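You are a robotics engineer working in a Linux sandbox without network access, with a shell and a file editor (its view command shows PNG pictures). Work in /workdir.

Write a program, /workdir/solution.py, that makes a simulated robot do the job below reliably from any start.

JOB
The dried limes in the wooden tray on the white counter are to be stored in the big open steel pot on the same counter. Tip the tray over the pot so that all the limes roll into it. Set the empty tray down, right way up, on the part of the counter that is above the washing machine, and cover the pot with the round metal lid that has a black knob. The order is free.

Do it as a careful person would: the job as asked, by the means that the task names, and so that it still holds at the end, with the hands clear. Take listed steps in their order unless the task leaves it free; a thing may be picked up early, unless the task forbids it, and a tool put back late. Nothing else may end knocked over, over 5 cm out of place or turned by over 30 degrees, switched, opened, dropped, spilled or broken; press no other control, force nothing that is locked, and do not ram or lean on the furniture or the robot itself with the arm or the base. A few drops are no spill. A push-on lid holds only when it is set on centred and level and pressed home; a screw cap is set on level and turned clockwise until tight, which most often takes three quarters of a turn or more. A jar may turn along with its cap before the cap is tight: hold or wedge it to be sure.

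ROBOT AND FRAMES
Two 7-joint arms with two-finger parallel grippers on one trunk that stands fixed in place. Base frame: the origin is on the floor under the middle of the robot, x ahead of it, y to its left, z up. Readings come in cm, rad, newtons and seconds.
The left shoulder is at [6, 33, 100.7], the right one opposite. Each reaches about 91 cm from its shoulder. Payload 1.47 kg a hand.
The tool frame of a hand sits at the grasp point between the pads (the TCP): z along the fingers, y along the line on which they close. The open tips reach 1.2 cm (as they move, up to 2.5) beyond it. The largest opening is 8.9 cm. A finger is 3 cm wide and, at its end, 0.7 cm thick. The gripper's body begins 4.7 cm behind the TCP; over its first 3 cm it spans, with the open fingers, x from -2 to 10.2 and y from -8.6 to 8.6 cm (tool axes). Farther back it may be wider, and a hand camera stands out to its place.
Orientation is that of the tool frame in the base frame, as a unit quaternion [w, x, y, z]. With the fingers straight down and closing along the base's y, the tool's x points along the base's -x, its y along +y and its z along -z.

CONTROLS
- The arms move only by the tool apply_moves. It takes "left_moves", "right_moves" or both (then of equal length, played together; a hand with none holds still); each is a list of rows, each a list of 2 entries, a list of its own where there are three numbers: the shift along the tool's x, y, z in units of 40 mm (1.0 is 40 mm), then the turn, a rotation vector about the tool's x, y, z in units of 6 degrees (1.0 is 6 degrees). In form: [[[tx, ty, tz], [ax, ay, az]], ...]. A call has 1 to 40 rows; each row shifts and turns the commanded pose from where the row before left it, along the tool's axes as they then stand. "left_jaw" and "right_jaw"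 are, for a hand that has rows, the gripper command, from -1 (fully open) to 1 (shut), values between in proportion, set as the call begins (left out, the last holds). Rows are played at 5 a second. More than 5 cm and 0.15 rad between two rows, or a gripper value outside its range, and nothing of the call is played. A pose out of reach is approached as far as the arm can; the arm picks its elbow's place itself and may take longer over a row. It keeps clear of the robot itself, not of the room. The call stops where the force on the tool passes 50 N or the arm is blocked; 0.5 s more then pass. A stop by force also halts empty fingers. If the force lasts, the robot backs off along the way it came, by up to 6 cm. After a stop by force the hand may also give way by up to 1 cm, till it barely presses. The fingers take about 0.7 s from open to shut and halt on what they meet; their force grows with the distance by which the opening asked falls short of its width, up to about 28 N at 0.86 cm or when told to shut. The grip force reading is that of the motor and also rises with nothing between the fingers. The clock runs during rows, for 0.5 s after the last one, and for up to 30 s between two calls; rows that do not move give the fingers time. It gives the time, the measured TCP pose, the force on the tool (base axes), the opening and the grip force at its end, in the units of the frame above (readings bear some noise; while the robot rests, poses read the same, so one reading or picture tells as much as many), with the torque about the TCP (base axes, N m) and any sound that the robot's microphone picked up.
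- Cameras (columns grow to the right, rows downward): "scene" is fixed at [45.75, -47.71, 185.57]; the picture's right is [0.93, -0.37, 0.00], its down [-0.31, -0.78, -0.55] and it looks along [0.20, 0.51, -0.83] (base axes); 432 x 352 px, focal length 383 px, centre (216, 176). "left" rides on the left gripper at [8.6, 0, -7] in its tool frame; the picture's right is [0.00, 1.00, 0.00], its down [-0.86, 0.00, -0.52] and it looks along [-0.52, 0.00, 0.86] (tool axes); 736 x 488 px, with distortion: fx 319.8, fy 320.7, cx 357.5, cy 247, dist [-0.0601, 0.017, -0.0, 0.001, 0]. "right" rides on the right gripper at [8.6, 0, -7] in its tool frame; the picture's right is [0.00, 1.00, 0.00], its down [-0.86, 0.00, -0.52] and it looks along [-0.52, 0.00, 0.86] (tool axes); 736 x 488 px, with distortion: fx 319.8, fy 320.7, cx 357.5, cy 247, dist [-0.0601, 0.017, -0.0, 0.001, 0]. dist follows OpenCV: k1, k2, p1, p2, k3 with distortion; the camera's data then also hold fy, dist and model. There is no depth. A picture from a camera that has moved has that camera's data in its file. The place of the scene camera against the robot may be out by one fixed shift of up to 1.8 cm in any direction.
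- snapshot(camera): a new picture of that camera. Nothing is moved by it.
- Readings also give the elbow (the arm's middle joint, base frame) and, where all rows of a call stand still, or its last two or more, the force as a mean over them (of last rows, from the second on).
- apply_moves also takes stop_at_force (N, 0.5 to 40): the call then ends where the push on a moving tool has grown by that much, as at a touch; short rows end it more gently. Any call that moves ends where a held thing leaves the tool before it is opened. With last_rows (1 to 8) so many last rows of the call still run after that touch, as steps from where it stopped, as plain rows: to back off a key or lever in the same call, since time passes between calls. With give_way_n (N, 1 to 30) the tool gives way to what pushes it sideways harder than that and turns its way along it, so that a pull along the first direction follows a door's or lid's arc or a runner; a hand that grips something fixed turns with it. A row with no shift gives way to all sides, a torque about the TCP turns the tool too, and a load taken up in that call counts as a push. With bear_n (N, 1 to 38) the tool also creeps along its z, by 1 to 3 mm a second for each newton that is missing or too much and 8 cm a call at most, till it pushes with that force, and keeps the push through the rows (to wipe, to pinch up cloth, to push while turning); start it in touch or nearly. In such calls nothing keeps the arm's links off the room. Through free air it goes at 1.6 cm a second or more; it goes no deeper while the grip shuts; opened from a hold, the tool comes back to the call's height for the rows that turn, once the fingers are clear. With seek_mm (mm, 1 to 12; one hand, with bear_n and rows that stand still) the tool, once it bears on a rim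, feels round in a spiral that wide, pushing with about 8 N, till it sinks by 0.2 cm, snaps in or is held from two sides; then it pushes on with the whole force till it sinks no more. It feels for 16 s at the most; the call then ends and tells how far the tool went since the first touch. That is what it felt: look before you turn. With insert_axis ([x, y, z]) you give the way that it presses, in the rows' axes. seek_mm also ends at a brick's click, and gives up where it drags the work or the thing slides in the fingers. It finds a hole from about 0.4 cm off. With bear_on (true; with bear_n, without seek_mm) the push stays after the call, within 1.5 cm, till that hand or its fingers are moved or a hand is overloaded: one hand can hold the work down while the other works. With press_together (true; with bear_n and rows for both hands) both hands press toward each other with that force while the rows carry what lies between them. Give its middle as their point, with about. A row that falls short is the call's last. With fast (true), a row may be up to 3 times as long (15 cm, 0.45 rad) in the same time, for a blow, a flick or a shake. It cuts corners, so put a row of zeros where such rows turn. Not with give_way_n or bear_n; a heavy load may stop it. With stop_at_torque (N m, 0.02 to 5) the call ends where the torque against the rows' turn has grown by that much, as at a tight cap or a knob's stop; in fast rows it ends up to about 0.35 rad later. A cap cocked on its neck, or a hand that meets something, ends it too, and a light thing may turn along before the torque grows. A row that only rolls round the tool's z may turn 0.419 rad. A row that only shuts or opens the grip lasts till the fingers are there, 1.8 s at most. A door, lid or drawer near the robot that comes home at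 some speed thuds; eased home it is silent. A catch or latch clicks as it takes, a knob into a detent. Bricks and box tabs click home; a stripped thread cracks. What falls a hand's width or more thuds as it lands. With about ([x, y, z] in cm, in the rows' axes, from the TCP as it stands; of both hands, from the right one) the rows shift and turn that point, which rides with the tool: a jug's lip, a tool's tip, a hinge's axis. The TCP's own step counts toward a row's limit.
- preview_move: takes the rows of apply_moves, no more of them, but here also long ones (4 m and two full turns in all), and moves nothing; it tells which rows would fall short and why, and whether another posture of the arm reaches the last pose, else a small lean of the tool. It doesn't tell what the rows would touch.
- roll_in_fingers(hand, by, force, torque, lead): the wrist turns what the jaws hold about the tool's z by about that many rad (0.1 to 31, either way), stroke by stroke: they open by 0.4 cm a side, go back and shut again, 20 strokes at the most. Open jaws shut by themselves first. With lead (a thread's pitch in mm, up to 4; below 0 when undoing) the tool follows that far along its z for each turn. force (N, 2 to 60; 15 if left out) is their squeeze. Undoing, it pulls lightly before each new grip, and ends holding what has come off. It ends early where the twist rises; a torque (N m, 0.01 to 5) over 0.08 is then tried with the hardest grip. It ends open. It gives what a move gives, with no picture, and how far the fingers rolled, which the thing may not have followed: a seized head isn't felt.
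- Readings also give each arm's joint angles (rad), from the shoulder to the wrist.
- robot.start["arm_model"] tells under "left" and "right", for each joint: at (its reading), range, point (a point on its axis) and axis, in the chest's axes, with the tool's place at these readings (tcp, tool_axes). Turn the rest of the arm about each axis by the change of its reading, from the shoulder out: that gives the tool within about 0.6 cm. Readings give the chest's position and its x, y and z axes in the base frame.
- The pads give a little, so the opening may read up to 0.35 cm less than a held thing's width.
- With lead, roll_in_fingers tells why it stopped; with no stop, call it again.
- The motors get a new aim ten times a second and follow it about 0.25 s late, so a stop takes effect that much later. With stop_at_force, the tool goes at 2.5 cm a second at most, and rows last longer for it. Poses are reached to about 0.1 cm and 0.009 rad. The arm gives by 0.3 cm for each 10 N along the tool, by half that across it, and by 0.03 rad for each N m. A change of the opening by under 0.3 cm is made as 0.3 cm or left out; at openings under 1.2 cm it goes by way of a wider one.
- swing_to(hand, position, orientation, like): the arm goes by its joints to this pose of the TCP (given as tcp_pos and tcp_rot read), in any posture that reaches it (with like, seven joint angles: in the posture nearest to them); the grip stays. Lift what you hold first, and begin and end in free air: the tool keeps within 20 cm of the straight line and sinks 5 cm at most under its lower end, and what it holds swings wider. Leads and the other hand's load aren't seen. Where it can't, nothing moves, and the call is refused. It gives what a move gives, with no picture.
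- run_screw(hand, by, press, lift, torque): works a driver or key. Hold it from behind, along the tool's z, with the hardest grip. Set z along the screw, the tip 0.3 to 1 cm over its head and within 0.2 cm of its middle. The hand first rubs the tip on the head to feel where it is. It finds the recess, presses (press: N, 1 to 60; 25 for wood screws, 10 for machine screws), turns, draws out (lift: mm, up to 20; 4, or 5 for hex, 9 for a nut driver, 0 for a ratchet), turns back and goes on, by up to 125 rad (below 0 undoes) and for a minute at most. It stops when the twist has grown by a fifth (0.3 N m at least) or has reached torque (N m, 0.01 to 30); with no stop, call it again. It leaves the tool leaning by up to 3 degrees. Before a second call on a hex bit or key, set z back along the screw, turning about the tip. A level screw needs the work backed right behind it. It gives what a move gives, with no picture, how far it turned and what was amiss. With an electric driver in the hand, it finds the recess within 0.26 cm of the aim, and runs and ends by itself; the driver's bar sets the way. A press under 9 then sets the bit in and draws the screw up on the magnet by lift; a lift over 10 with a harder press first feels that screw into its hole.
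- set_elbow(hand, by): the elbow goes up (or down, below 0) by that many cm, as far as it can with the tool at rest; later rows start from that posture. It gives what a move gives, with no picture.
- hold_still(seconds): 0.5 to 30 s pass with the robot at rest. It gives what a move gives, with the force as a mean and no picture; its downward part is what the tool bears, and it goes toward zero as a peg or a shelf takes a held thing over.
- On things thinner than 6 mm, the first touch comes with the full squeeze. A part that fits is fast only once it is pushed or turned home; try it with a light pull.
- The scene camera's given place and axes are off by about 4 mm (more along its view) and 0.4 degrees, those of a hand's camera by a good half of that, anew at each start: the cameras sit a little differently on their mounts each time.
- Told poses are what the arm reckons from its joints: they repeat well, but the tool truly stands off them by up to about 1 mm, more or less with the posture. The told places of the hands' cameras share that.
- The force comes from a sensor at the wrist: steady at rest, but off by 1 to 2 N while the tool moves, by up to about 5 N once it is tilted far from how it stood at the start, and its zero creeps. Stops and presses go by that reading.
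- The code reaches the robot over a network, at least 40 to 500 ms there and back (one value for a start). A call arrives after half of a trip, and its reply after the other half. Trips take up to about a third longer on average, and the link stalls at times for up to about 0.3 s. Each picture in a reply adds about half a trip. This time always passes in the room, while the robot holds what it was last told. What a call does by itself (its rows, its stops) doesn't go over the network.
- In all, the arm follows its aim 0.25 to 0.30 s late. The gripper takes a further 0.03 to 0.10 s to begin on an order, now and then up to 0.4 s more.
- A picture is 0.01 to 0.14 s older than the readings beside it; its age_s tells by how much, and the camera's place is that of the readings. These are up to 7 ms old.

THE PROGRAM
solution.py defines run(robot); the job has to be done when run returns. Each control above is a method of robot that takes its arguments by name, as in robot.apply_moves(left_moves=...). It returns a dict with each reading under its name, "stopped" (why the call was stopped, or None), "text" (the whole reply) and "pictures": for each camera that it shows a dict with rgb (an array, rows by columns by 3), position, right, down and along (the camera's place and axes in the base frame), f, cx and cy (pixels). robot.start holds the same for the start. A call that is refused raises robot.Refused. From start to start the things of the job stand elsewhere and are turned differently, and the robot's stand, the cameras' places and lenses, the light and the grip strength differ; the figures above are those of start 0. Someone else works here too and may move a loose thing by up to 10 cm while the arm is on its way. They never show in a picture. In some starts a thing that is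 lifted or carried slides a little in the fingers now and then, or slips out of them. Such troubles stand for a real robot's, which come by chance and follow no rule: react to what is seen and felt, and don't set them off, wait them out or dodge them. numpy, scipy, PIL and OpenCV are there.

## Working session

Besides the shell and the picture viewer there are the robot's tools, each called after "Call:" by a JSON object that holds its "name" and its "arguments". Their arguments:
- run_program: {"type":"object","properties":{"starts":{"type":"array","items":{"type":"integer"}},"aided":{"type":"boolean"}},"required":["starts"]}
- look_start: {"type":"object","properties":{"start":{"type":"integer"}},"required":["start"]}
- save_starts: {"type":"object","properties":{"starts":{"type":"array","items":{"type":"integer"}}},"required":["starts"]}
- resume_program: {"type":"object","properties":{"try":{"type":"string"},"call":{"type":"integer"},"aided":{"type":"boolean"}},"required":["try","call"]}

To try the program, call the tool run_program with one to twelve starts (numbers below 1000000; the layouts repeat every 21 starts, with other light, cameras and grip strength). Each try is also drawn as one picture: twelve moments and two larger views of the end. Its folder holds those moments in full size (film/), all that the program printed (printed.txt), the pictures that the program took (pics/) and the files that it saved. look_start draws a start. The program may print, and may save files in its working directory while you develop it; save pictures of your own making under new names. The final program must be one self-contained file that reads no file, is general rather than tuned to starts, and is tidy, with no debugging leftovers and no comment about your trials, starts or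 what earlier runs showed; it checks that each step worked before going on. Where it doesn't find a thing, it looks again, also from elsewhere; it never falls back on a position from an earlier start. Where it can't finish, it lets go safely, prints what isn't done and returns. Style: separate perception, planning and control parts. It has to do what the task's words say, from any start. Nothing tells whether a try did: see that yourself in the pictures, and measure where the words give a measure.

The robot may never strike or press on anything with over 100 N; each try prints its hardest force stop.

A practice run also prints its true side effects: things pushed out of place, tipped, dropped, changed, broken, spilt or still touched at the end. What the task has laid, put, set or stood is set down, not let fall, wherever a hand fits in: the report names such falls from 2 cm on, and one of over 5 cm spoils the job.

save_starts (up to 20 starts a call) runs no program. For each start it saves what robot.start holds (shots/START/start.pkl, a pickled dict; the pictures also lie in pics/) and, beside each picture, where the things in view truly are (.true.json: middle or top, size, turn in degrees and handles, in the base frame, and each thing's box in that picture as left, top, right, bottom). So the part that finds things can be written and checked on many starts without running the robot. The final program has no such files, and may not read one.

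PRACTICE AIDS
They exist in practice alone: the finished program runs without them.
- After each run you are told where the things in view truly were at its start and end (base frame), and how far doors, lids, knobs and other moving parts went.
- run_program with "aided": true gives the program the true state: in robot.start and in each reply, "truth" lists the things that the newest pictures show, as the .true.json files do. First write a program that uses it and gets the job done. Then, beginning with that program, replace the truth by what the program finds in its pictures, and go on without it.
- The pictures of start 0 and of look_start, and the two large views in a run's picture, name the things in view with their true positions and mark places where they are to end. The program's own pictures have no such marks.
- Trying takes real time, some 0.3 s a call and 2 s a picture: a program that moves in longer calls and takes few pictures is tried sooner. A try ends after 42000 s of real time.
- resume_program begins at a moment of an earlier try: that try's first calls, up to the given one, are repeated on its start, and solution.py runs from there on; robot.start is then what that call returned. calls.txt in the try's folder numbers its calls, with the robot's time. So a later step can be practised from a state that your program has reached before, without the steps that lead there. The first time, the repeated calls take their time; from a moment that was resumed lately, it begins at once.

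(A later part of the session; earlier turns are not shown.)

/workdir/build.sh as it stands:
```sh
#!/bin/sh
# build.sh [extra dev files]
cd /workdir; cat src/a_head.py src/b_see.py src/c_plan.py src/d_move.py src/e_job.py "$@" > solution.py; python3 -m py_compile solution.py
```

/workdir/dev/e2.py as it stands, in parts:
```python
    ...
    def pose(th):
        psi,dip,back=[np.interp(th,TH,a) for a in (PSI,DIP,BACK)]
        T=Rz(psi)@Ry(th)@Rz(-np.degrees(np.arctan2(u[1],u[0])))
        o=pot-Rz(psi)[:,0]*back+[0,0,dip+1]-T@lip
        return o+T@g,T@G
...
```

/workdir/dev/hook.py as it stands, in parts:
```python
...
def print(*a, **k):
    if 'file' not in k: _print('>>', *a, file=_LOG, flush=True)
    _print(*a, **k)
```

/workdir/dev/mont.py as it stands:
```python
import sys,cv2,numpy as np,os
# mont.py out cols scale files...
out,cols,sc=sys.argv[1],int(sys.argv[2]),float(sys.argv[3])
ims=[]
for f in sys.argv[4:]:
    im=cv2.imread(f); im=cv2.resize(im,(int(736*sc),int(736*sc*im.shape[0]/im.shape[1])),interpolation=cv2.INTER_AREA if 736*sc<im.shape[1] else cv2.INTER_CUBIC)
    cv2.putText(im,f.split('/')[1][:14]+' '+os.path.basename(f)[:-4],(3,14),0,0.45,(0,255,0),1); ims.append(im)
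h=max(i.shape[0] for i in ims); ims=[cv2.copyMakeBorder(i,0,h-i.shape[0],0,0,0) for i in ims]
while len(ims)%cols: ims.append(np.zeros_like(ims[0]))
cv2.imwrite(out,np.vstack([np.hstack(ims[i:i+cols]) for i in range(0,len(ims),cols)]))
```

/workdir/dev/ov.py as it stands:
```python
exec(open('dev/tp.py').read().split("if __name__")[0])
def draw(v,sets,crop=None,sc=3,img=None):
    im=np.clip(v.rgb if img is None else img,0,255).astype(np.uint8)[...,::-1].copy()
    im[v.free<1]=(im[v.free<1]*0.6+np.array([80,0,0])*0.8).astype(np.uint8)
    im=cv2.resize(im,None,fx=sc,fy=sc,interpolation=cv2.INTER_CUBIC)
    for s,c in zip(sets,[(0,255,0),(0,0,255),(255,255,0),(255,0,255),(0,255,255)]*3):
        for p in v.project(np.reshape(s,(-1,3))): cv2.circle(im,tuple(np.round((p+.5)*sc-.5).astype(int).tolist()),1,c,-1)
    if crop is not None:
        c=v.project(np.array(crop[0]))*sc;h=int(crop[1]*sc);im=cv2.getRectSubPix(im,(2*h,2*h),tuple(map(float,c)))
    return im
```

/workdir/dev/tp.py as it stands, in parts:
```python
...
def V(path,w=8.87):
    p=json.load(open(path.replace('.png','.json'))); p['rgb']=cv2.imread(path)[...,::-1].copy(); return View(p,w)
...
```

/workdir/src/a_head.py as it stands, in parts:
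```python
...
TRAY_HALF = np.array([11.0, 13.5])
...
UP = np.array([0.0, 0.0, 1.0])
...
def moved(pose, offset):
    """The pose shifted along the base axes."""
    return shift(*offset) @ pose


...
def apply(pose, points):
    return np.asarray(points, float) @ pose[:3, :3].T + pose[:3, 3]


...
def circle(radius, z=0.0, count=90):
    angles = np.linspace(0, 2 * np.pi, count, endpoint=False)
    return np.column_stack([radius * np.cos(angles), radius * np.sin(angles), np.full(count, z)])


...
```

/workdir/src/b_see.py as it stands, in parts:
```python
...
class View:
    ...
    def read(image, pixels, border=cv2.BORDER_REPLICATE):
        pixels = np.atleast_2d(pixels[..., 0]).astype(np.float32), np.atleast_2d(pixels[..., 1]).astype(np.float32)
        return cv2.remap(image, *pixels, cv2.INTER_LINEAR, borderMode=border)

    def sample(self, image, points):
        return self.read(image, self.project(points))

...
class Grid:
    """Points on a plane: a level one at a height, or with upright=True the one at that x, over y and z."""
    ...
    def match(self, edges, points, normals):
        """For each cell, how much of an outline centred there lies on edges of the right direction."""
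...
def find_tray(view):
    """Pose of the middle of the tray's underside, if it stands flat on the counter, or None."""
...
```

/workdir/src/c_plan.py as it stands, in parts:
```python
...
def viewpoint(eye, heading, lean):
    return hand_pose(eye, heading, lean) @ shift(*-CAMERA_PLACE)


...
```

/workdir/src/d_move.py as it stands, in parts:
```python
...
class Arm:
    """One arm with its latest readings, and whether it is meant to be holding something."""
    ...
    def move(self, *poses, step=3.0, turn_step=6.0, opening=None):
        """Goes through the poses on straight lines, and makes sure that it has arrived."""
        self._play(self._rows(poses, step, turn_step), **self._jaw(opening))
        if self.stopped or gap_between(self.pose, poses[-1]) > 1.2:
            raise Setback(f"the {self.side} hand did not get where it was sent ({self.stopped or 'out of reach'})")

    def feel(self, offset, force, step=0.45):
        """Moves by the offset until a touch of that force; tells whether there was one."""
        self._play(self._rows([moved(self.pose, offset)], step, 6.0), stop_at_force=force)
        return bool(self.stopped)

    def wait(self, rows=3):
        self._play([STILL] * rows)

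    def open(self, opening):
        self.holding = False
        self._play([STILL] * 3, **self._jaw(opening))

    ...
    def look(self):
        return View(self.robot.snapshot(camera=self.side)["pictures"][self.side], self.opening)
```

View /workdir/v/a.png

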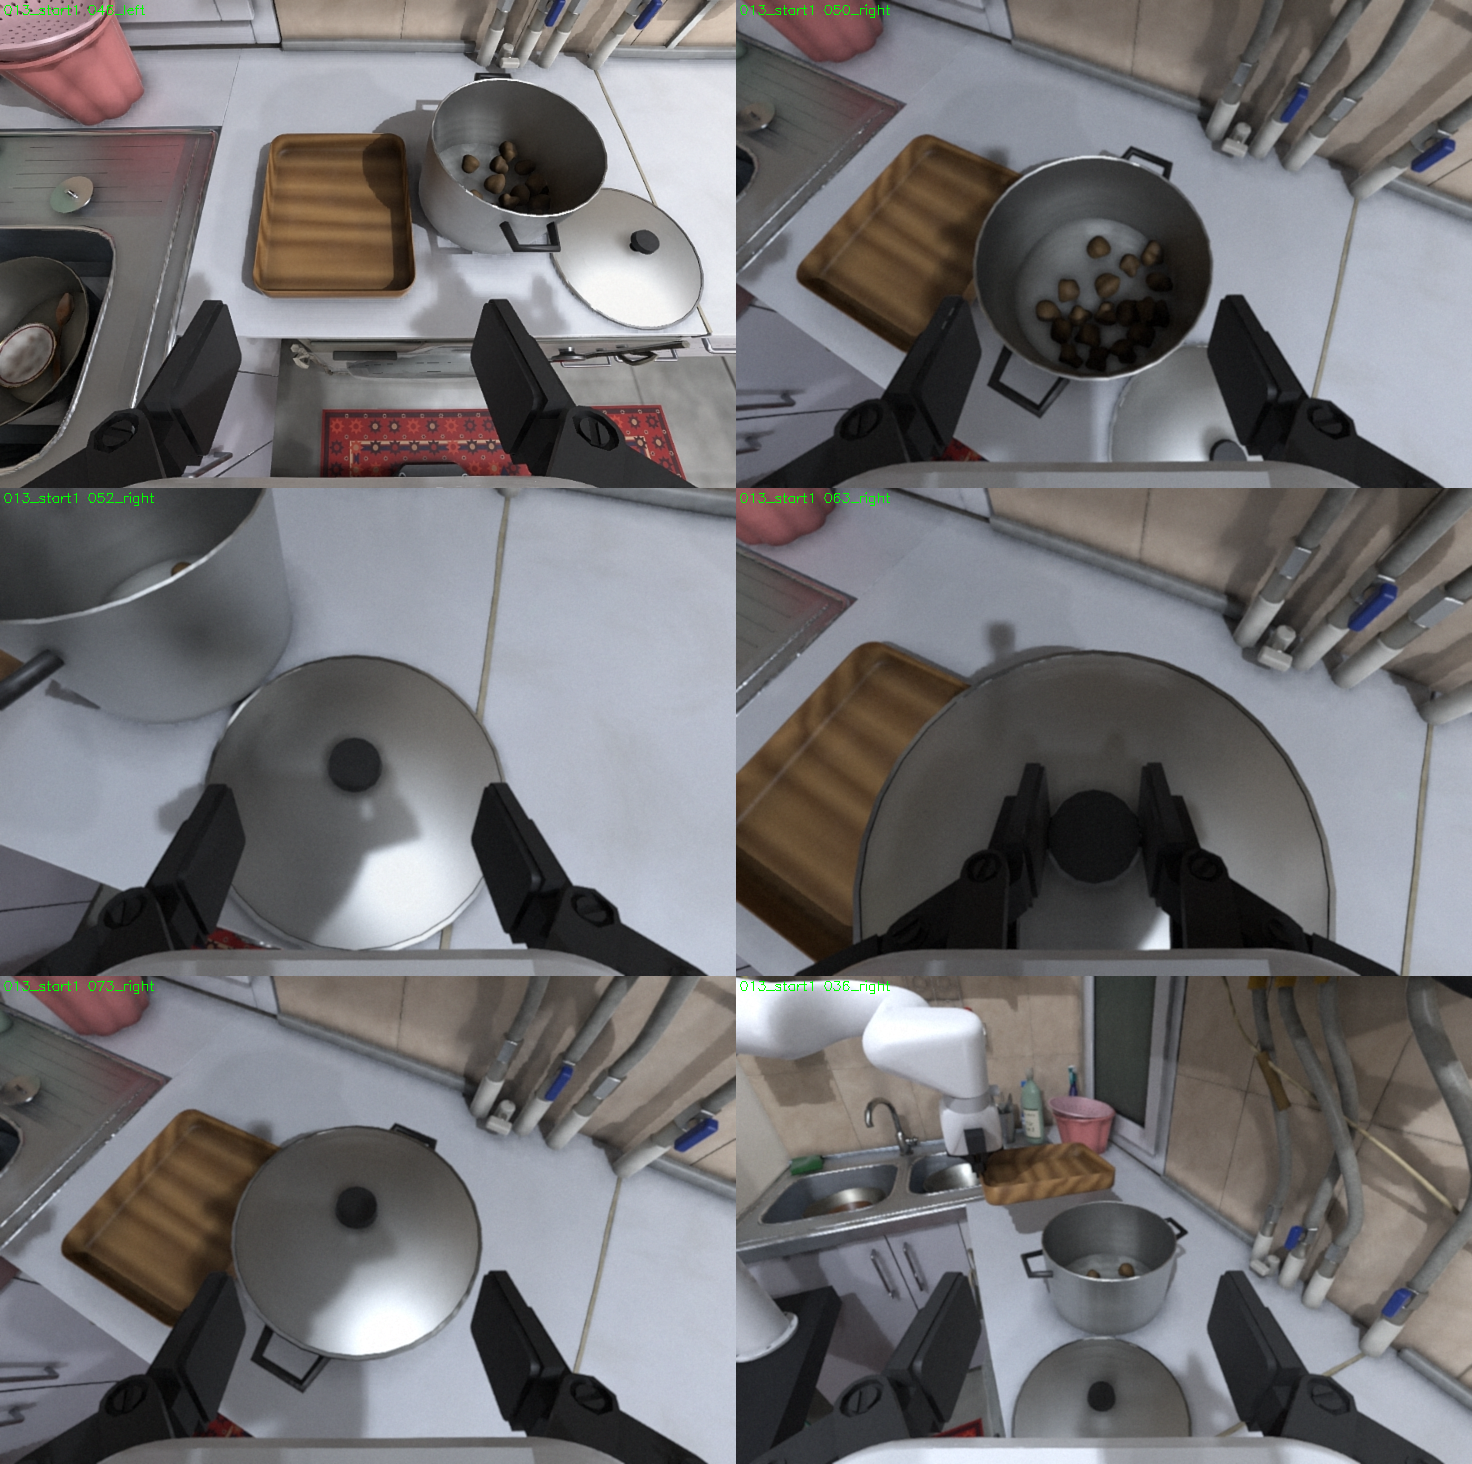

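```bash
cd /workdir; sed -n 50,54p runs/013_start1/calls.txt | cut -c1-150; cat > dev/x1.py <<'E'
def run(robot):
    R=Arm(robot,'right');Lf=Arm(robot,'left');R.holding=True
    P=R.pose.copy()
    Lf.move(viewpoint((52,18,108),-25,85))
    Lf.look()
    R.move(moved(P,UP*6),step=1);Lf.look()
    for o in ((-.1,-.1),(-.25,-.1),(-.1,-.25),(.6,0),(-.8,0),(0,.8),(0,-1.3),(-.1,-.1)):
        R.move(moved(P,[*o,1]),step=.6);R.feel(-UP*2.5,9,.25);R.wait();print(o,(R.pose-P)[:3,3].round(2),R.force)
        R.move(moved(R.pose,UP*1.2),step=.6)
    R.feel(-UP*2.5,9,.25);R.open(6.5);R.move(moved(R.pose,UP*8));Lf.look()
E
./build.sh dev/x1.py
```

```text
50 108.3 s apply_moves
51 111.3 s apply_moves
52 112.5 s apply_moves
53 112.7 s snapshot
54 114.2 s apply_moves
```

Call:
{"name": "resume_program", "arguments": {"try": "013_start1", "call": 52, "aided": true}}

```text
start 1: the program ran to its end; ended at 176 s after 40 calls; force stops 0; side effects: none; picture: runs/014_start1/film.png
truly, at the start (base frame, cm): dried lime tray middle [71.0, 33.0, 89.5], turned 0.0 degrees; festive pot middle [77.0, 5.0, 94.0], turned 0.0 degrees; dried lime middle [78.0, 41.8, 89.0], turned 179.0 degrees; dried lime middle [69.0, 41.3, 88.8], turned 74.0 degrees; dried lime middle [63.6, 43.0, 89.1], turned -167.0 degrees; dried lime middle [73.8, 36.8, 89.1], turned 144.0 degrees; dried lime middle [69.6, 36.4, 88.8], turned -17.0 degrees; dried lime middle [64.3, 38.9, 88.8], turned 133.0 degrees; dried lime middle [78.0, 32.5, 89.3], turned 171.0 degrees; dried lime middle [73.8, 33.3, 89.1], turned -108.0 degrees; dried lime middle [69.0, 33.1, 89.3], turned -174.0 degrees; dried lime middle [63.7, 32.1, 88.9], turned 157.0 degrees; dried lime middle [77.7, 28.2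, 89.3], turned -6.0 degrees; dried lime middle [72.1, 28.4, 88.9], turned -91.0 degrees; dried lime middle [69.6, 28.4, 88.8], turned -140.0 degrees; dried lime middle [64.2, 29.2, 88.9], turned -179.0 degrees
truly, at the end (base frame, cm): dried lime tray middle [72.7, 29.1, 89.5], turned 90.0 degrees; festive pot middle [77.0, 5.0, 94.0], turned 0.0 degrees; counter above the washer top [79.0, 13.0, 87.5], turned 0.0 degrees; festive pot lid middle [76.9, 5.0, 102.9], turned 4.0 degrees; washer programme dial middle [52.1, -10.2, 76.1], turned to 0.0 degrees (shut 0.0, open 240.0); boiler fill cock middle [106.5, -8.0, 100.0], turned to 90.0 degrees (shut 90.0, open 0.0); boiler drain cock middle [106.4, -4.2, 90.3], turned to 90.0 degrees (shut 90.0, open 0.0); washer power button middle [53.5, -18.5, 78.5], slid to -0.0 (shut 0.0, open 0.3); washer start button middle [53.5, -18.5, 73.5], slid to -0.0 (shut 0.0, open 0.3); boiler cold inlet cock middle [106.5, -24.5, 100.0], turned to 0.0 degrees (shut 90.0, open 0.0)
truly, parts that move: washer programme dial turns from 0 (shut) to 240 (open) degrees: 0 at the start, 0 to 0 on the way, 0 at the end; boiler fill cock turns from 90 (shut) to 0 (open) degrees: 90 at the start, 90 to 90 on the way, 90 at the end; boiler drain cock turns from 90 (shut) to 0 (open) degrees: 90 at the start, 90 to 90 on the way, 90 at the end; washer power button slides from 0 (shut) to 3 (open) mm: -0 at the start, -0 to -0 on the way, -0 at the end; washer start button slides from 0 (shut) to 3 (open) mm: -0 at the start, -0 to -0 on the way, -0 at the end; boiler cold inlet cock turns from 90 (shut) to 0 (open) degrees: 0 at the start, 0 to 0 on the way, 0 at the end
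(-0.1, -0.1) [-0.22 -0.15  0.  ] [-0.94 -0.32  0.87]
(-0.25, -0.1) [-0.28 -0.08  0.  ] [-0.87  0.03  0.69]
(-0.1, -0.25) [-0.13 -0.18 -0.02] [-0.88 -0.3   0.51]
(0.6, 0) [0.62 0.04 0.02] [-1.03 -0.17  0.64]
(-0.8, 0) [-0.81 -0.04  0.01] [-1.11 -0.3   0.6 ]
(0, 0.8) [-0.03  0.78  0.  ] [-0.86 -0.09  0.51]
(0, -1.3) [ 0.03 -1.4   0.  ] [-0.75 -0.21  0.74]
(-0.1, -0.1) [-0.17 -0.02  0.28] [-1.12  0.08  0.58]
```

```bash
cd /workdir; python3 dev/mont.py v/a.png 3 0.7 $(ls runs/014_start1/pics/*_left.png | tail -3)
```

```text
(no output)
```

View /workdir/v/a.png

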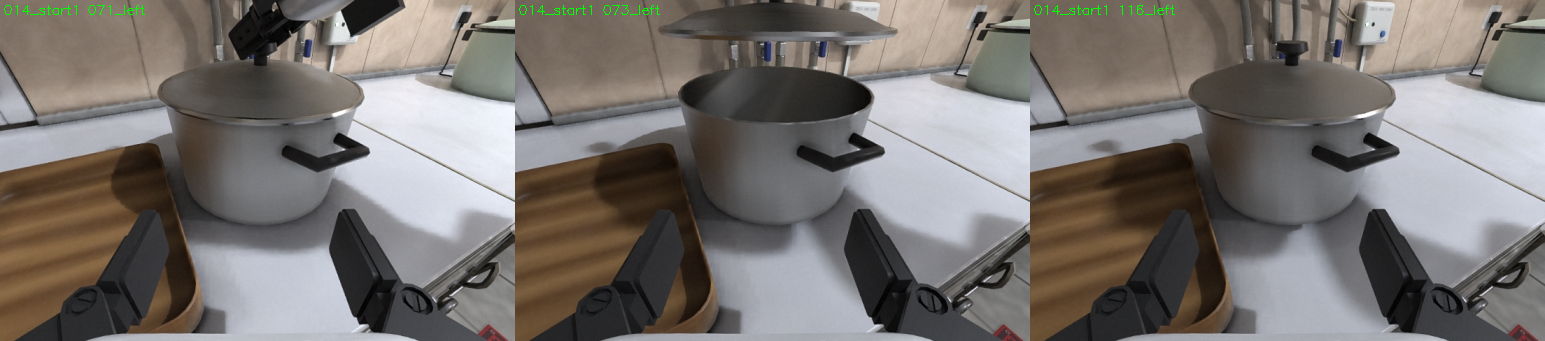

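```bash
cd /workdir
cat > /tmp/l.py <<'E'
exec(open('dev/ov.py').read())
fs=[f for d in sorted(glob.glob('runs/012_*')) for f in [sorted(x for x in glob.glob(d+'/pics/*.png') if '000_' not in x)[k] for k in (0,2)]][:8]+['runs/013_start1/pics/046_left.png','runs/013_start1/pics/077_left.png']
o=[]
for f in fs:
    v=V(f);t=find_tray(v)
    g=Grid((-13,13),(-15.5,15.5),0,cell=.2);loc=g.points.copy();g.points=apply(t,g.points+[0,0,1.8])
    grey=cv2.GaussianBlur(v.sample(v.grey,g.points),(0,0),.8)
    a,b=np.gradient(grey,.2)
    e=(a+1j*b)**2/(a*a+b*b+.25**2)
    ring=circle(1.,count=60)[:,:2]
    s=np.mean([g.match(e,ring*r_,ring) for r_ in (1.2,1.45,1.7)],0)
    inside=(np.abs(loc[...,:2])<TRAY_HALF-1.7).all(-1)
    s=s*inside
    pk=np.sort(s[(s==cv2.dilate(s,np.ones((11,11))))&(s>0)])[::-1]
    print(f[5:16],pk[:20].round(2))
    im=np.clip(v.sample(v.rgb,g.points)*1.4,0,255)[...,::-1]
    o.append(cv2.resize(np.vstack([im,np.dstack([np.clip(s*600,0,255)]*3)]).astype(np.uint8),None,fx=1.9,fy=1.9))
cv2.imwrite('v/a.png',np.vstack([np.hstack(o[:5]),np.hstack(o[5:])]))
E
python3 /tmp/l.py
```

```text
012_start1/ [0.52 0.47 0.44 0.43 0.4  0.39 0.38 0.38 0.36 0.35 0.34 0.33 0.32 0.32
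 0.32 0.32 0.31 0.29 0.27 0.27]
012_start1/ [0.66 0.54 0.51 0.49 0.49 0.48 0.47 0.46 0.46 0.44 0.43 0.42 0.41 0.4
 0.38 0.37 0.36 0.36 0.35 0.35]
012_start14 [0.47 0.46 0.45 0.45 0.45 0.45 0.4  0.4  0.38 0.33 0.33 0.33 0.33 0.32
 0.31 0.31 0.31 0.3  0.29 0.29]
012_start14 [0.67 0.53 0.51 0.48 0.47 0.47 0.46 0.46 0.45 0.43 0.42 0.42 0.41 0.39
 0.38 0.38 0.38 0.37 0.36 0.35]
012_start16 [0.52 0.49 0.48 0.41 0.4  0.39 0.38 0.38 0.37 0.36 0.34 0.34 0.33 0.31
 0.31 0.3  0.3  0.29 0.29 0.28]
012_start16 [0.68 0.59 0.54 0.53 0.49 0.49 0.48 0.47 0.46 0.45 0.45 0.44 0.41 0.4
 0.39 0.39 0.38 0.37 0.36 0.35]
012_start4/ [0.47 0.46 0.44 0.43 0.43 0.41 0.39 0.38 0.38 0.35 0.34 0.34 0.32 0.32
 0.32 0.31 0.31 0.3  0.29 0.28]
012_start4/ [0.67 0.5  0.5  0.49 0.47 0.46 0.46 0.46 0.45 0.45 0.44 0.41 0.4  0.39
 0.39 0.37 0.37 0.35 0.34 0.34]
013_start1/ [0.41 0.32 0.29 0.28 0.27 0.27 0.26 0.21 0.2  0.2  0.19 0.19 0.17 0.16
 0.16 0.15 0.15 0.15 0.14 0.13]
013_start1/ [0.33 0.33 0.31 0.3  0.28 0.24 0.24 0.22 0.22 0.2  0.19 0.19 0.19 0.17
 0.16 0.16 0.15 0.15 0.15 0.15]
```

View /workdir/v/a.png

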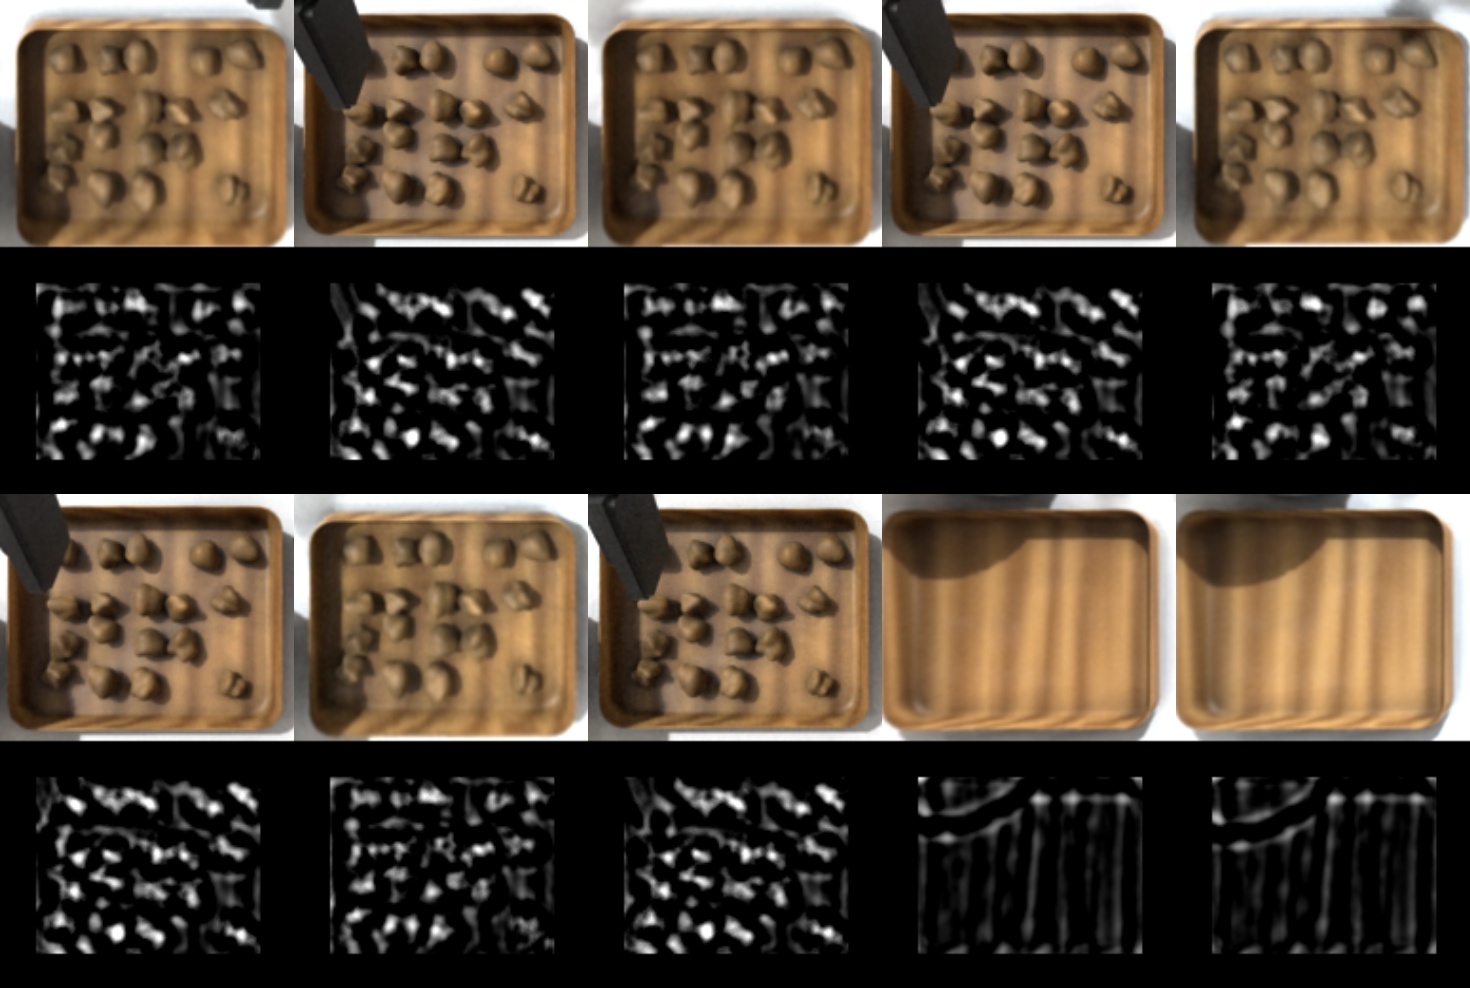

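```bash
cd /workdir; python3 - <<'E'
s=open('/tmp/l.py').read()
a=s.index("    a,b=np.gradient");b=s.index("    inside=")
s=s[:a]+'''    cl=np.min([cv2.morphologyEx(grey,cv2.MORPH_BLACKHAT,k.astype(np.uint8)) for k in (np.ones((31,1)),np.ones((1,31)),np.eye(23),np.eye(23)[::-1])],0)
    s=cv2.GaussianBlur(cl,(0,0),2.5)
'''+s[b:]
s=s.replace("TRAY_HALF-1.7","TRAY_HALF-1.0").replace("(11,11)","(15,15)").replace("pk[:20].round(2)","*pk[:19].round(2)").replace("s*600","s*900")
open('/tmp/l.py','w').write(s)
E
python3 /tmp/l.py
```

```text
012_start1/ 0.61 0.56 0.55 0.52 0.52 0.47 0.44 0.43 0.43 0.41 0.4 0.36 0.35 0.33 0.33 0.32 0.31 0.3 0.27
012_start1/ 1.02 0.8 0.8 0.79 0.75 0.74 0.74 0.72 0.67 0.66 0.64 0.63 0.57 0.55 0.55 0.44 0.3 0.26 0.18
012_start14 0.69 0.64 0.62 0.61 0.56 0.55 0.55 0.53 0.51 0.47 0.45 0.45 0.44 0.43 0.38 0.37 0.37 0.32 0.27
012_start14 0.97 0.82 0.81 0.77 0.76 0.75 0.73 0.73 0.67 0.64 0.63 0.62 0.54 0.54 0.54 0.44 0.24 0.22 0.19
012_start16 0.55 0.53 0.5 0.45 0.43 0.42 0.39 0.37 0.36 0.34 0.32 0.29 0.29 0.28 0.28 0.27 0.26 0.25 0.24
012_start16 1.04 0.82 0.8 0.79 0.78 0.77 0.74 0.74 0.71 0.7 0.65 0.62 0.61 0.59 0.59 0.47 0.31 0.28 0.25
012_start4/ 0.66 0.63 0.59 0.58 0.57 0.55 0.54 0.5 0.5 0.43 0.41 0.41 0.4 0.39 0.37 0.35 0.33 0.28 0.25
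012_start4/ 1.02 0.83 0.83 0.79 0.75 0.75 0.73 0.72 0.69 0.67 0.64 0.62 0.57 0.55 0.55 0.46 0.29 0.22 0.22
013_start1/ 0.45 0.38 0.18 0.15 0.14 0.14 0.13 0.13 0.12 0.1 0.09 0.08 0.04 0.02 0.02 0.02 0.01 0.01 0.01
013_start1/ 0.38 0.34 0.17 0.15 0.15 0.14 0.14 0.13 0.11 0.11 0.1 0.08 0.03 0.02 0.02 0.02 0.02 0.01 0.01
```

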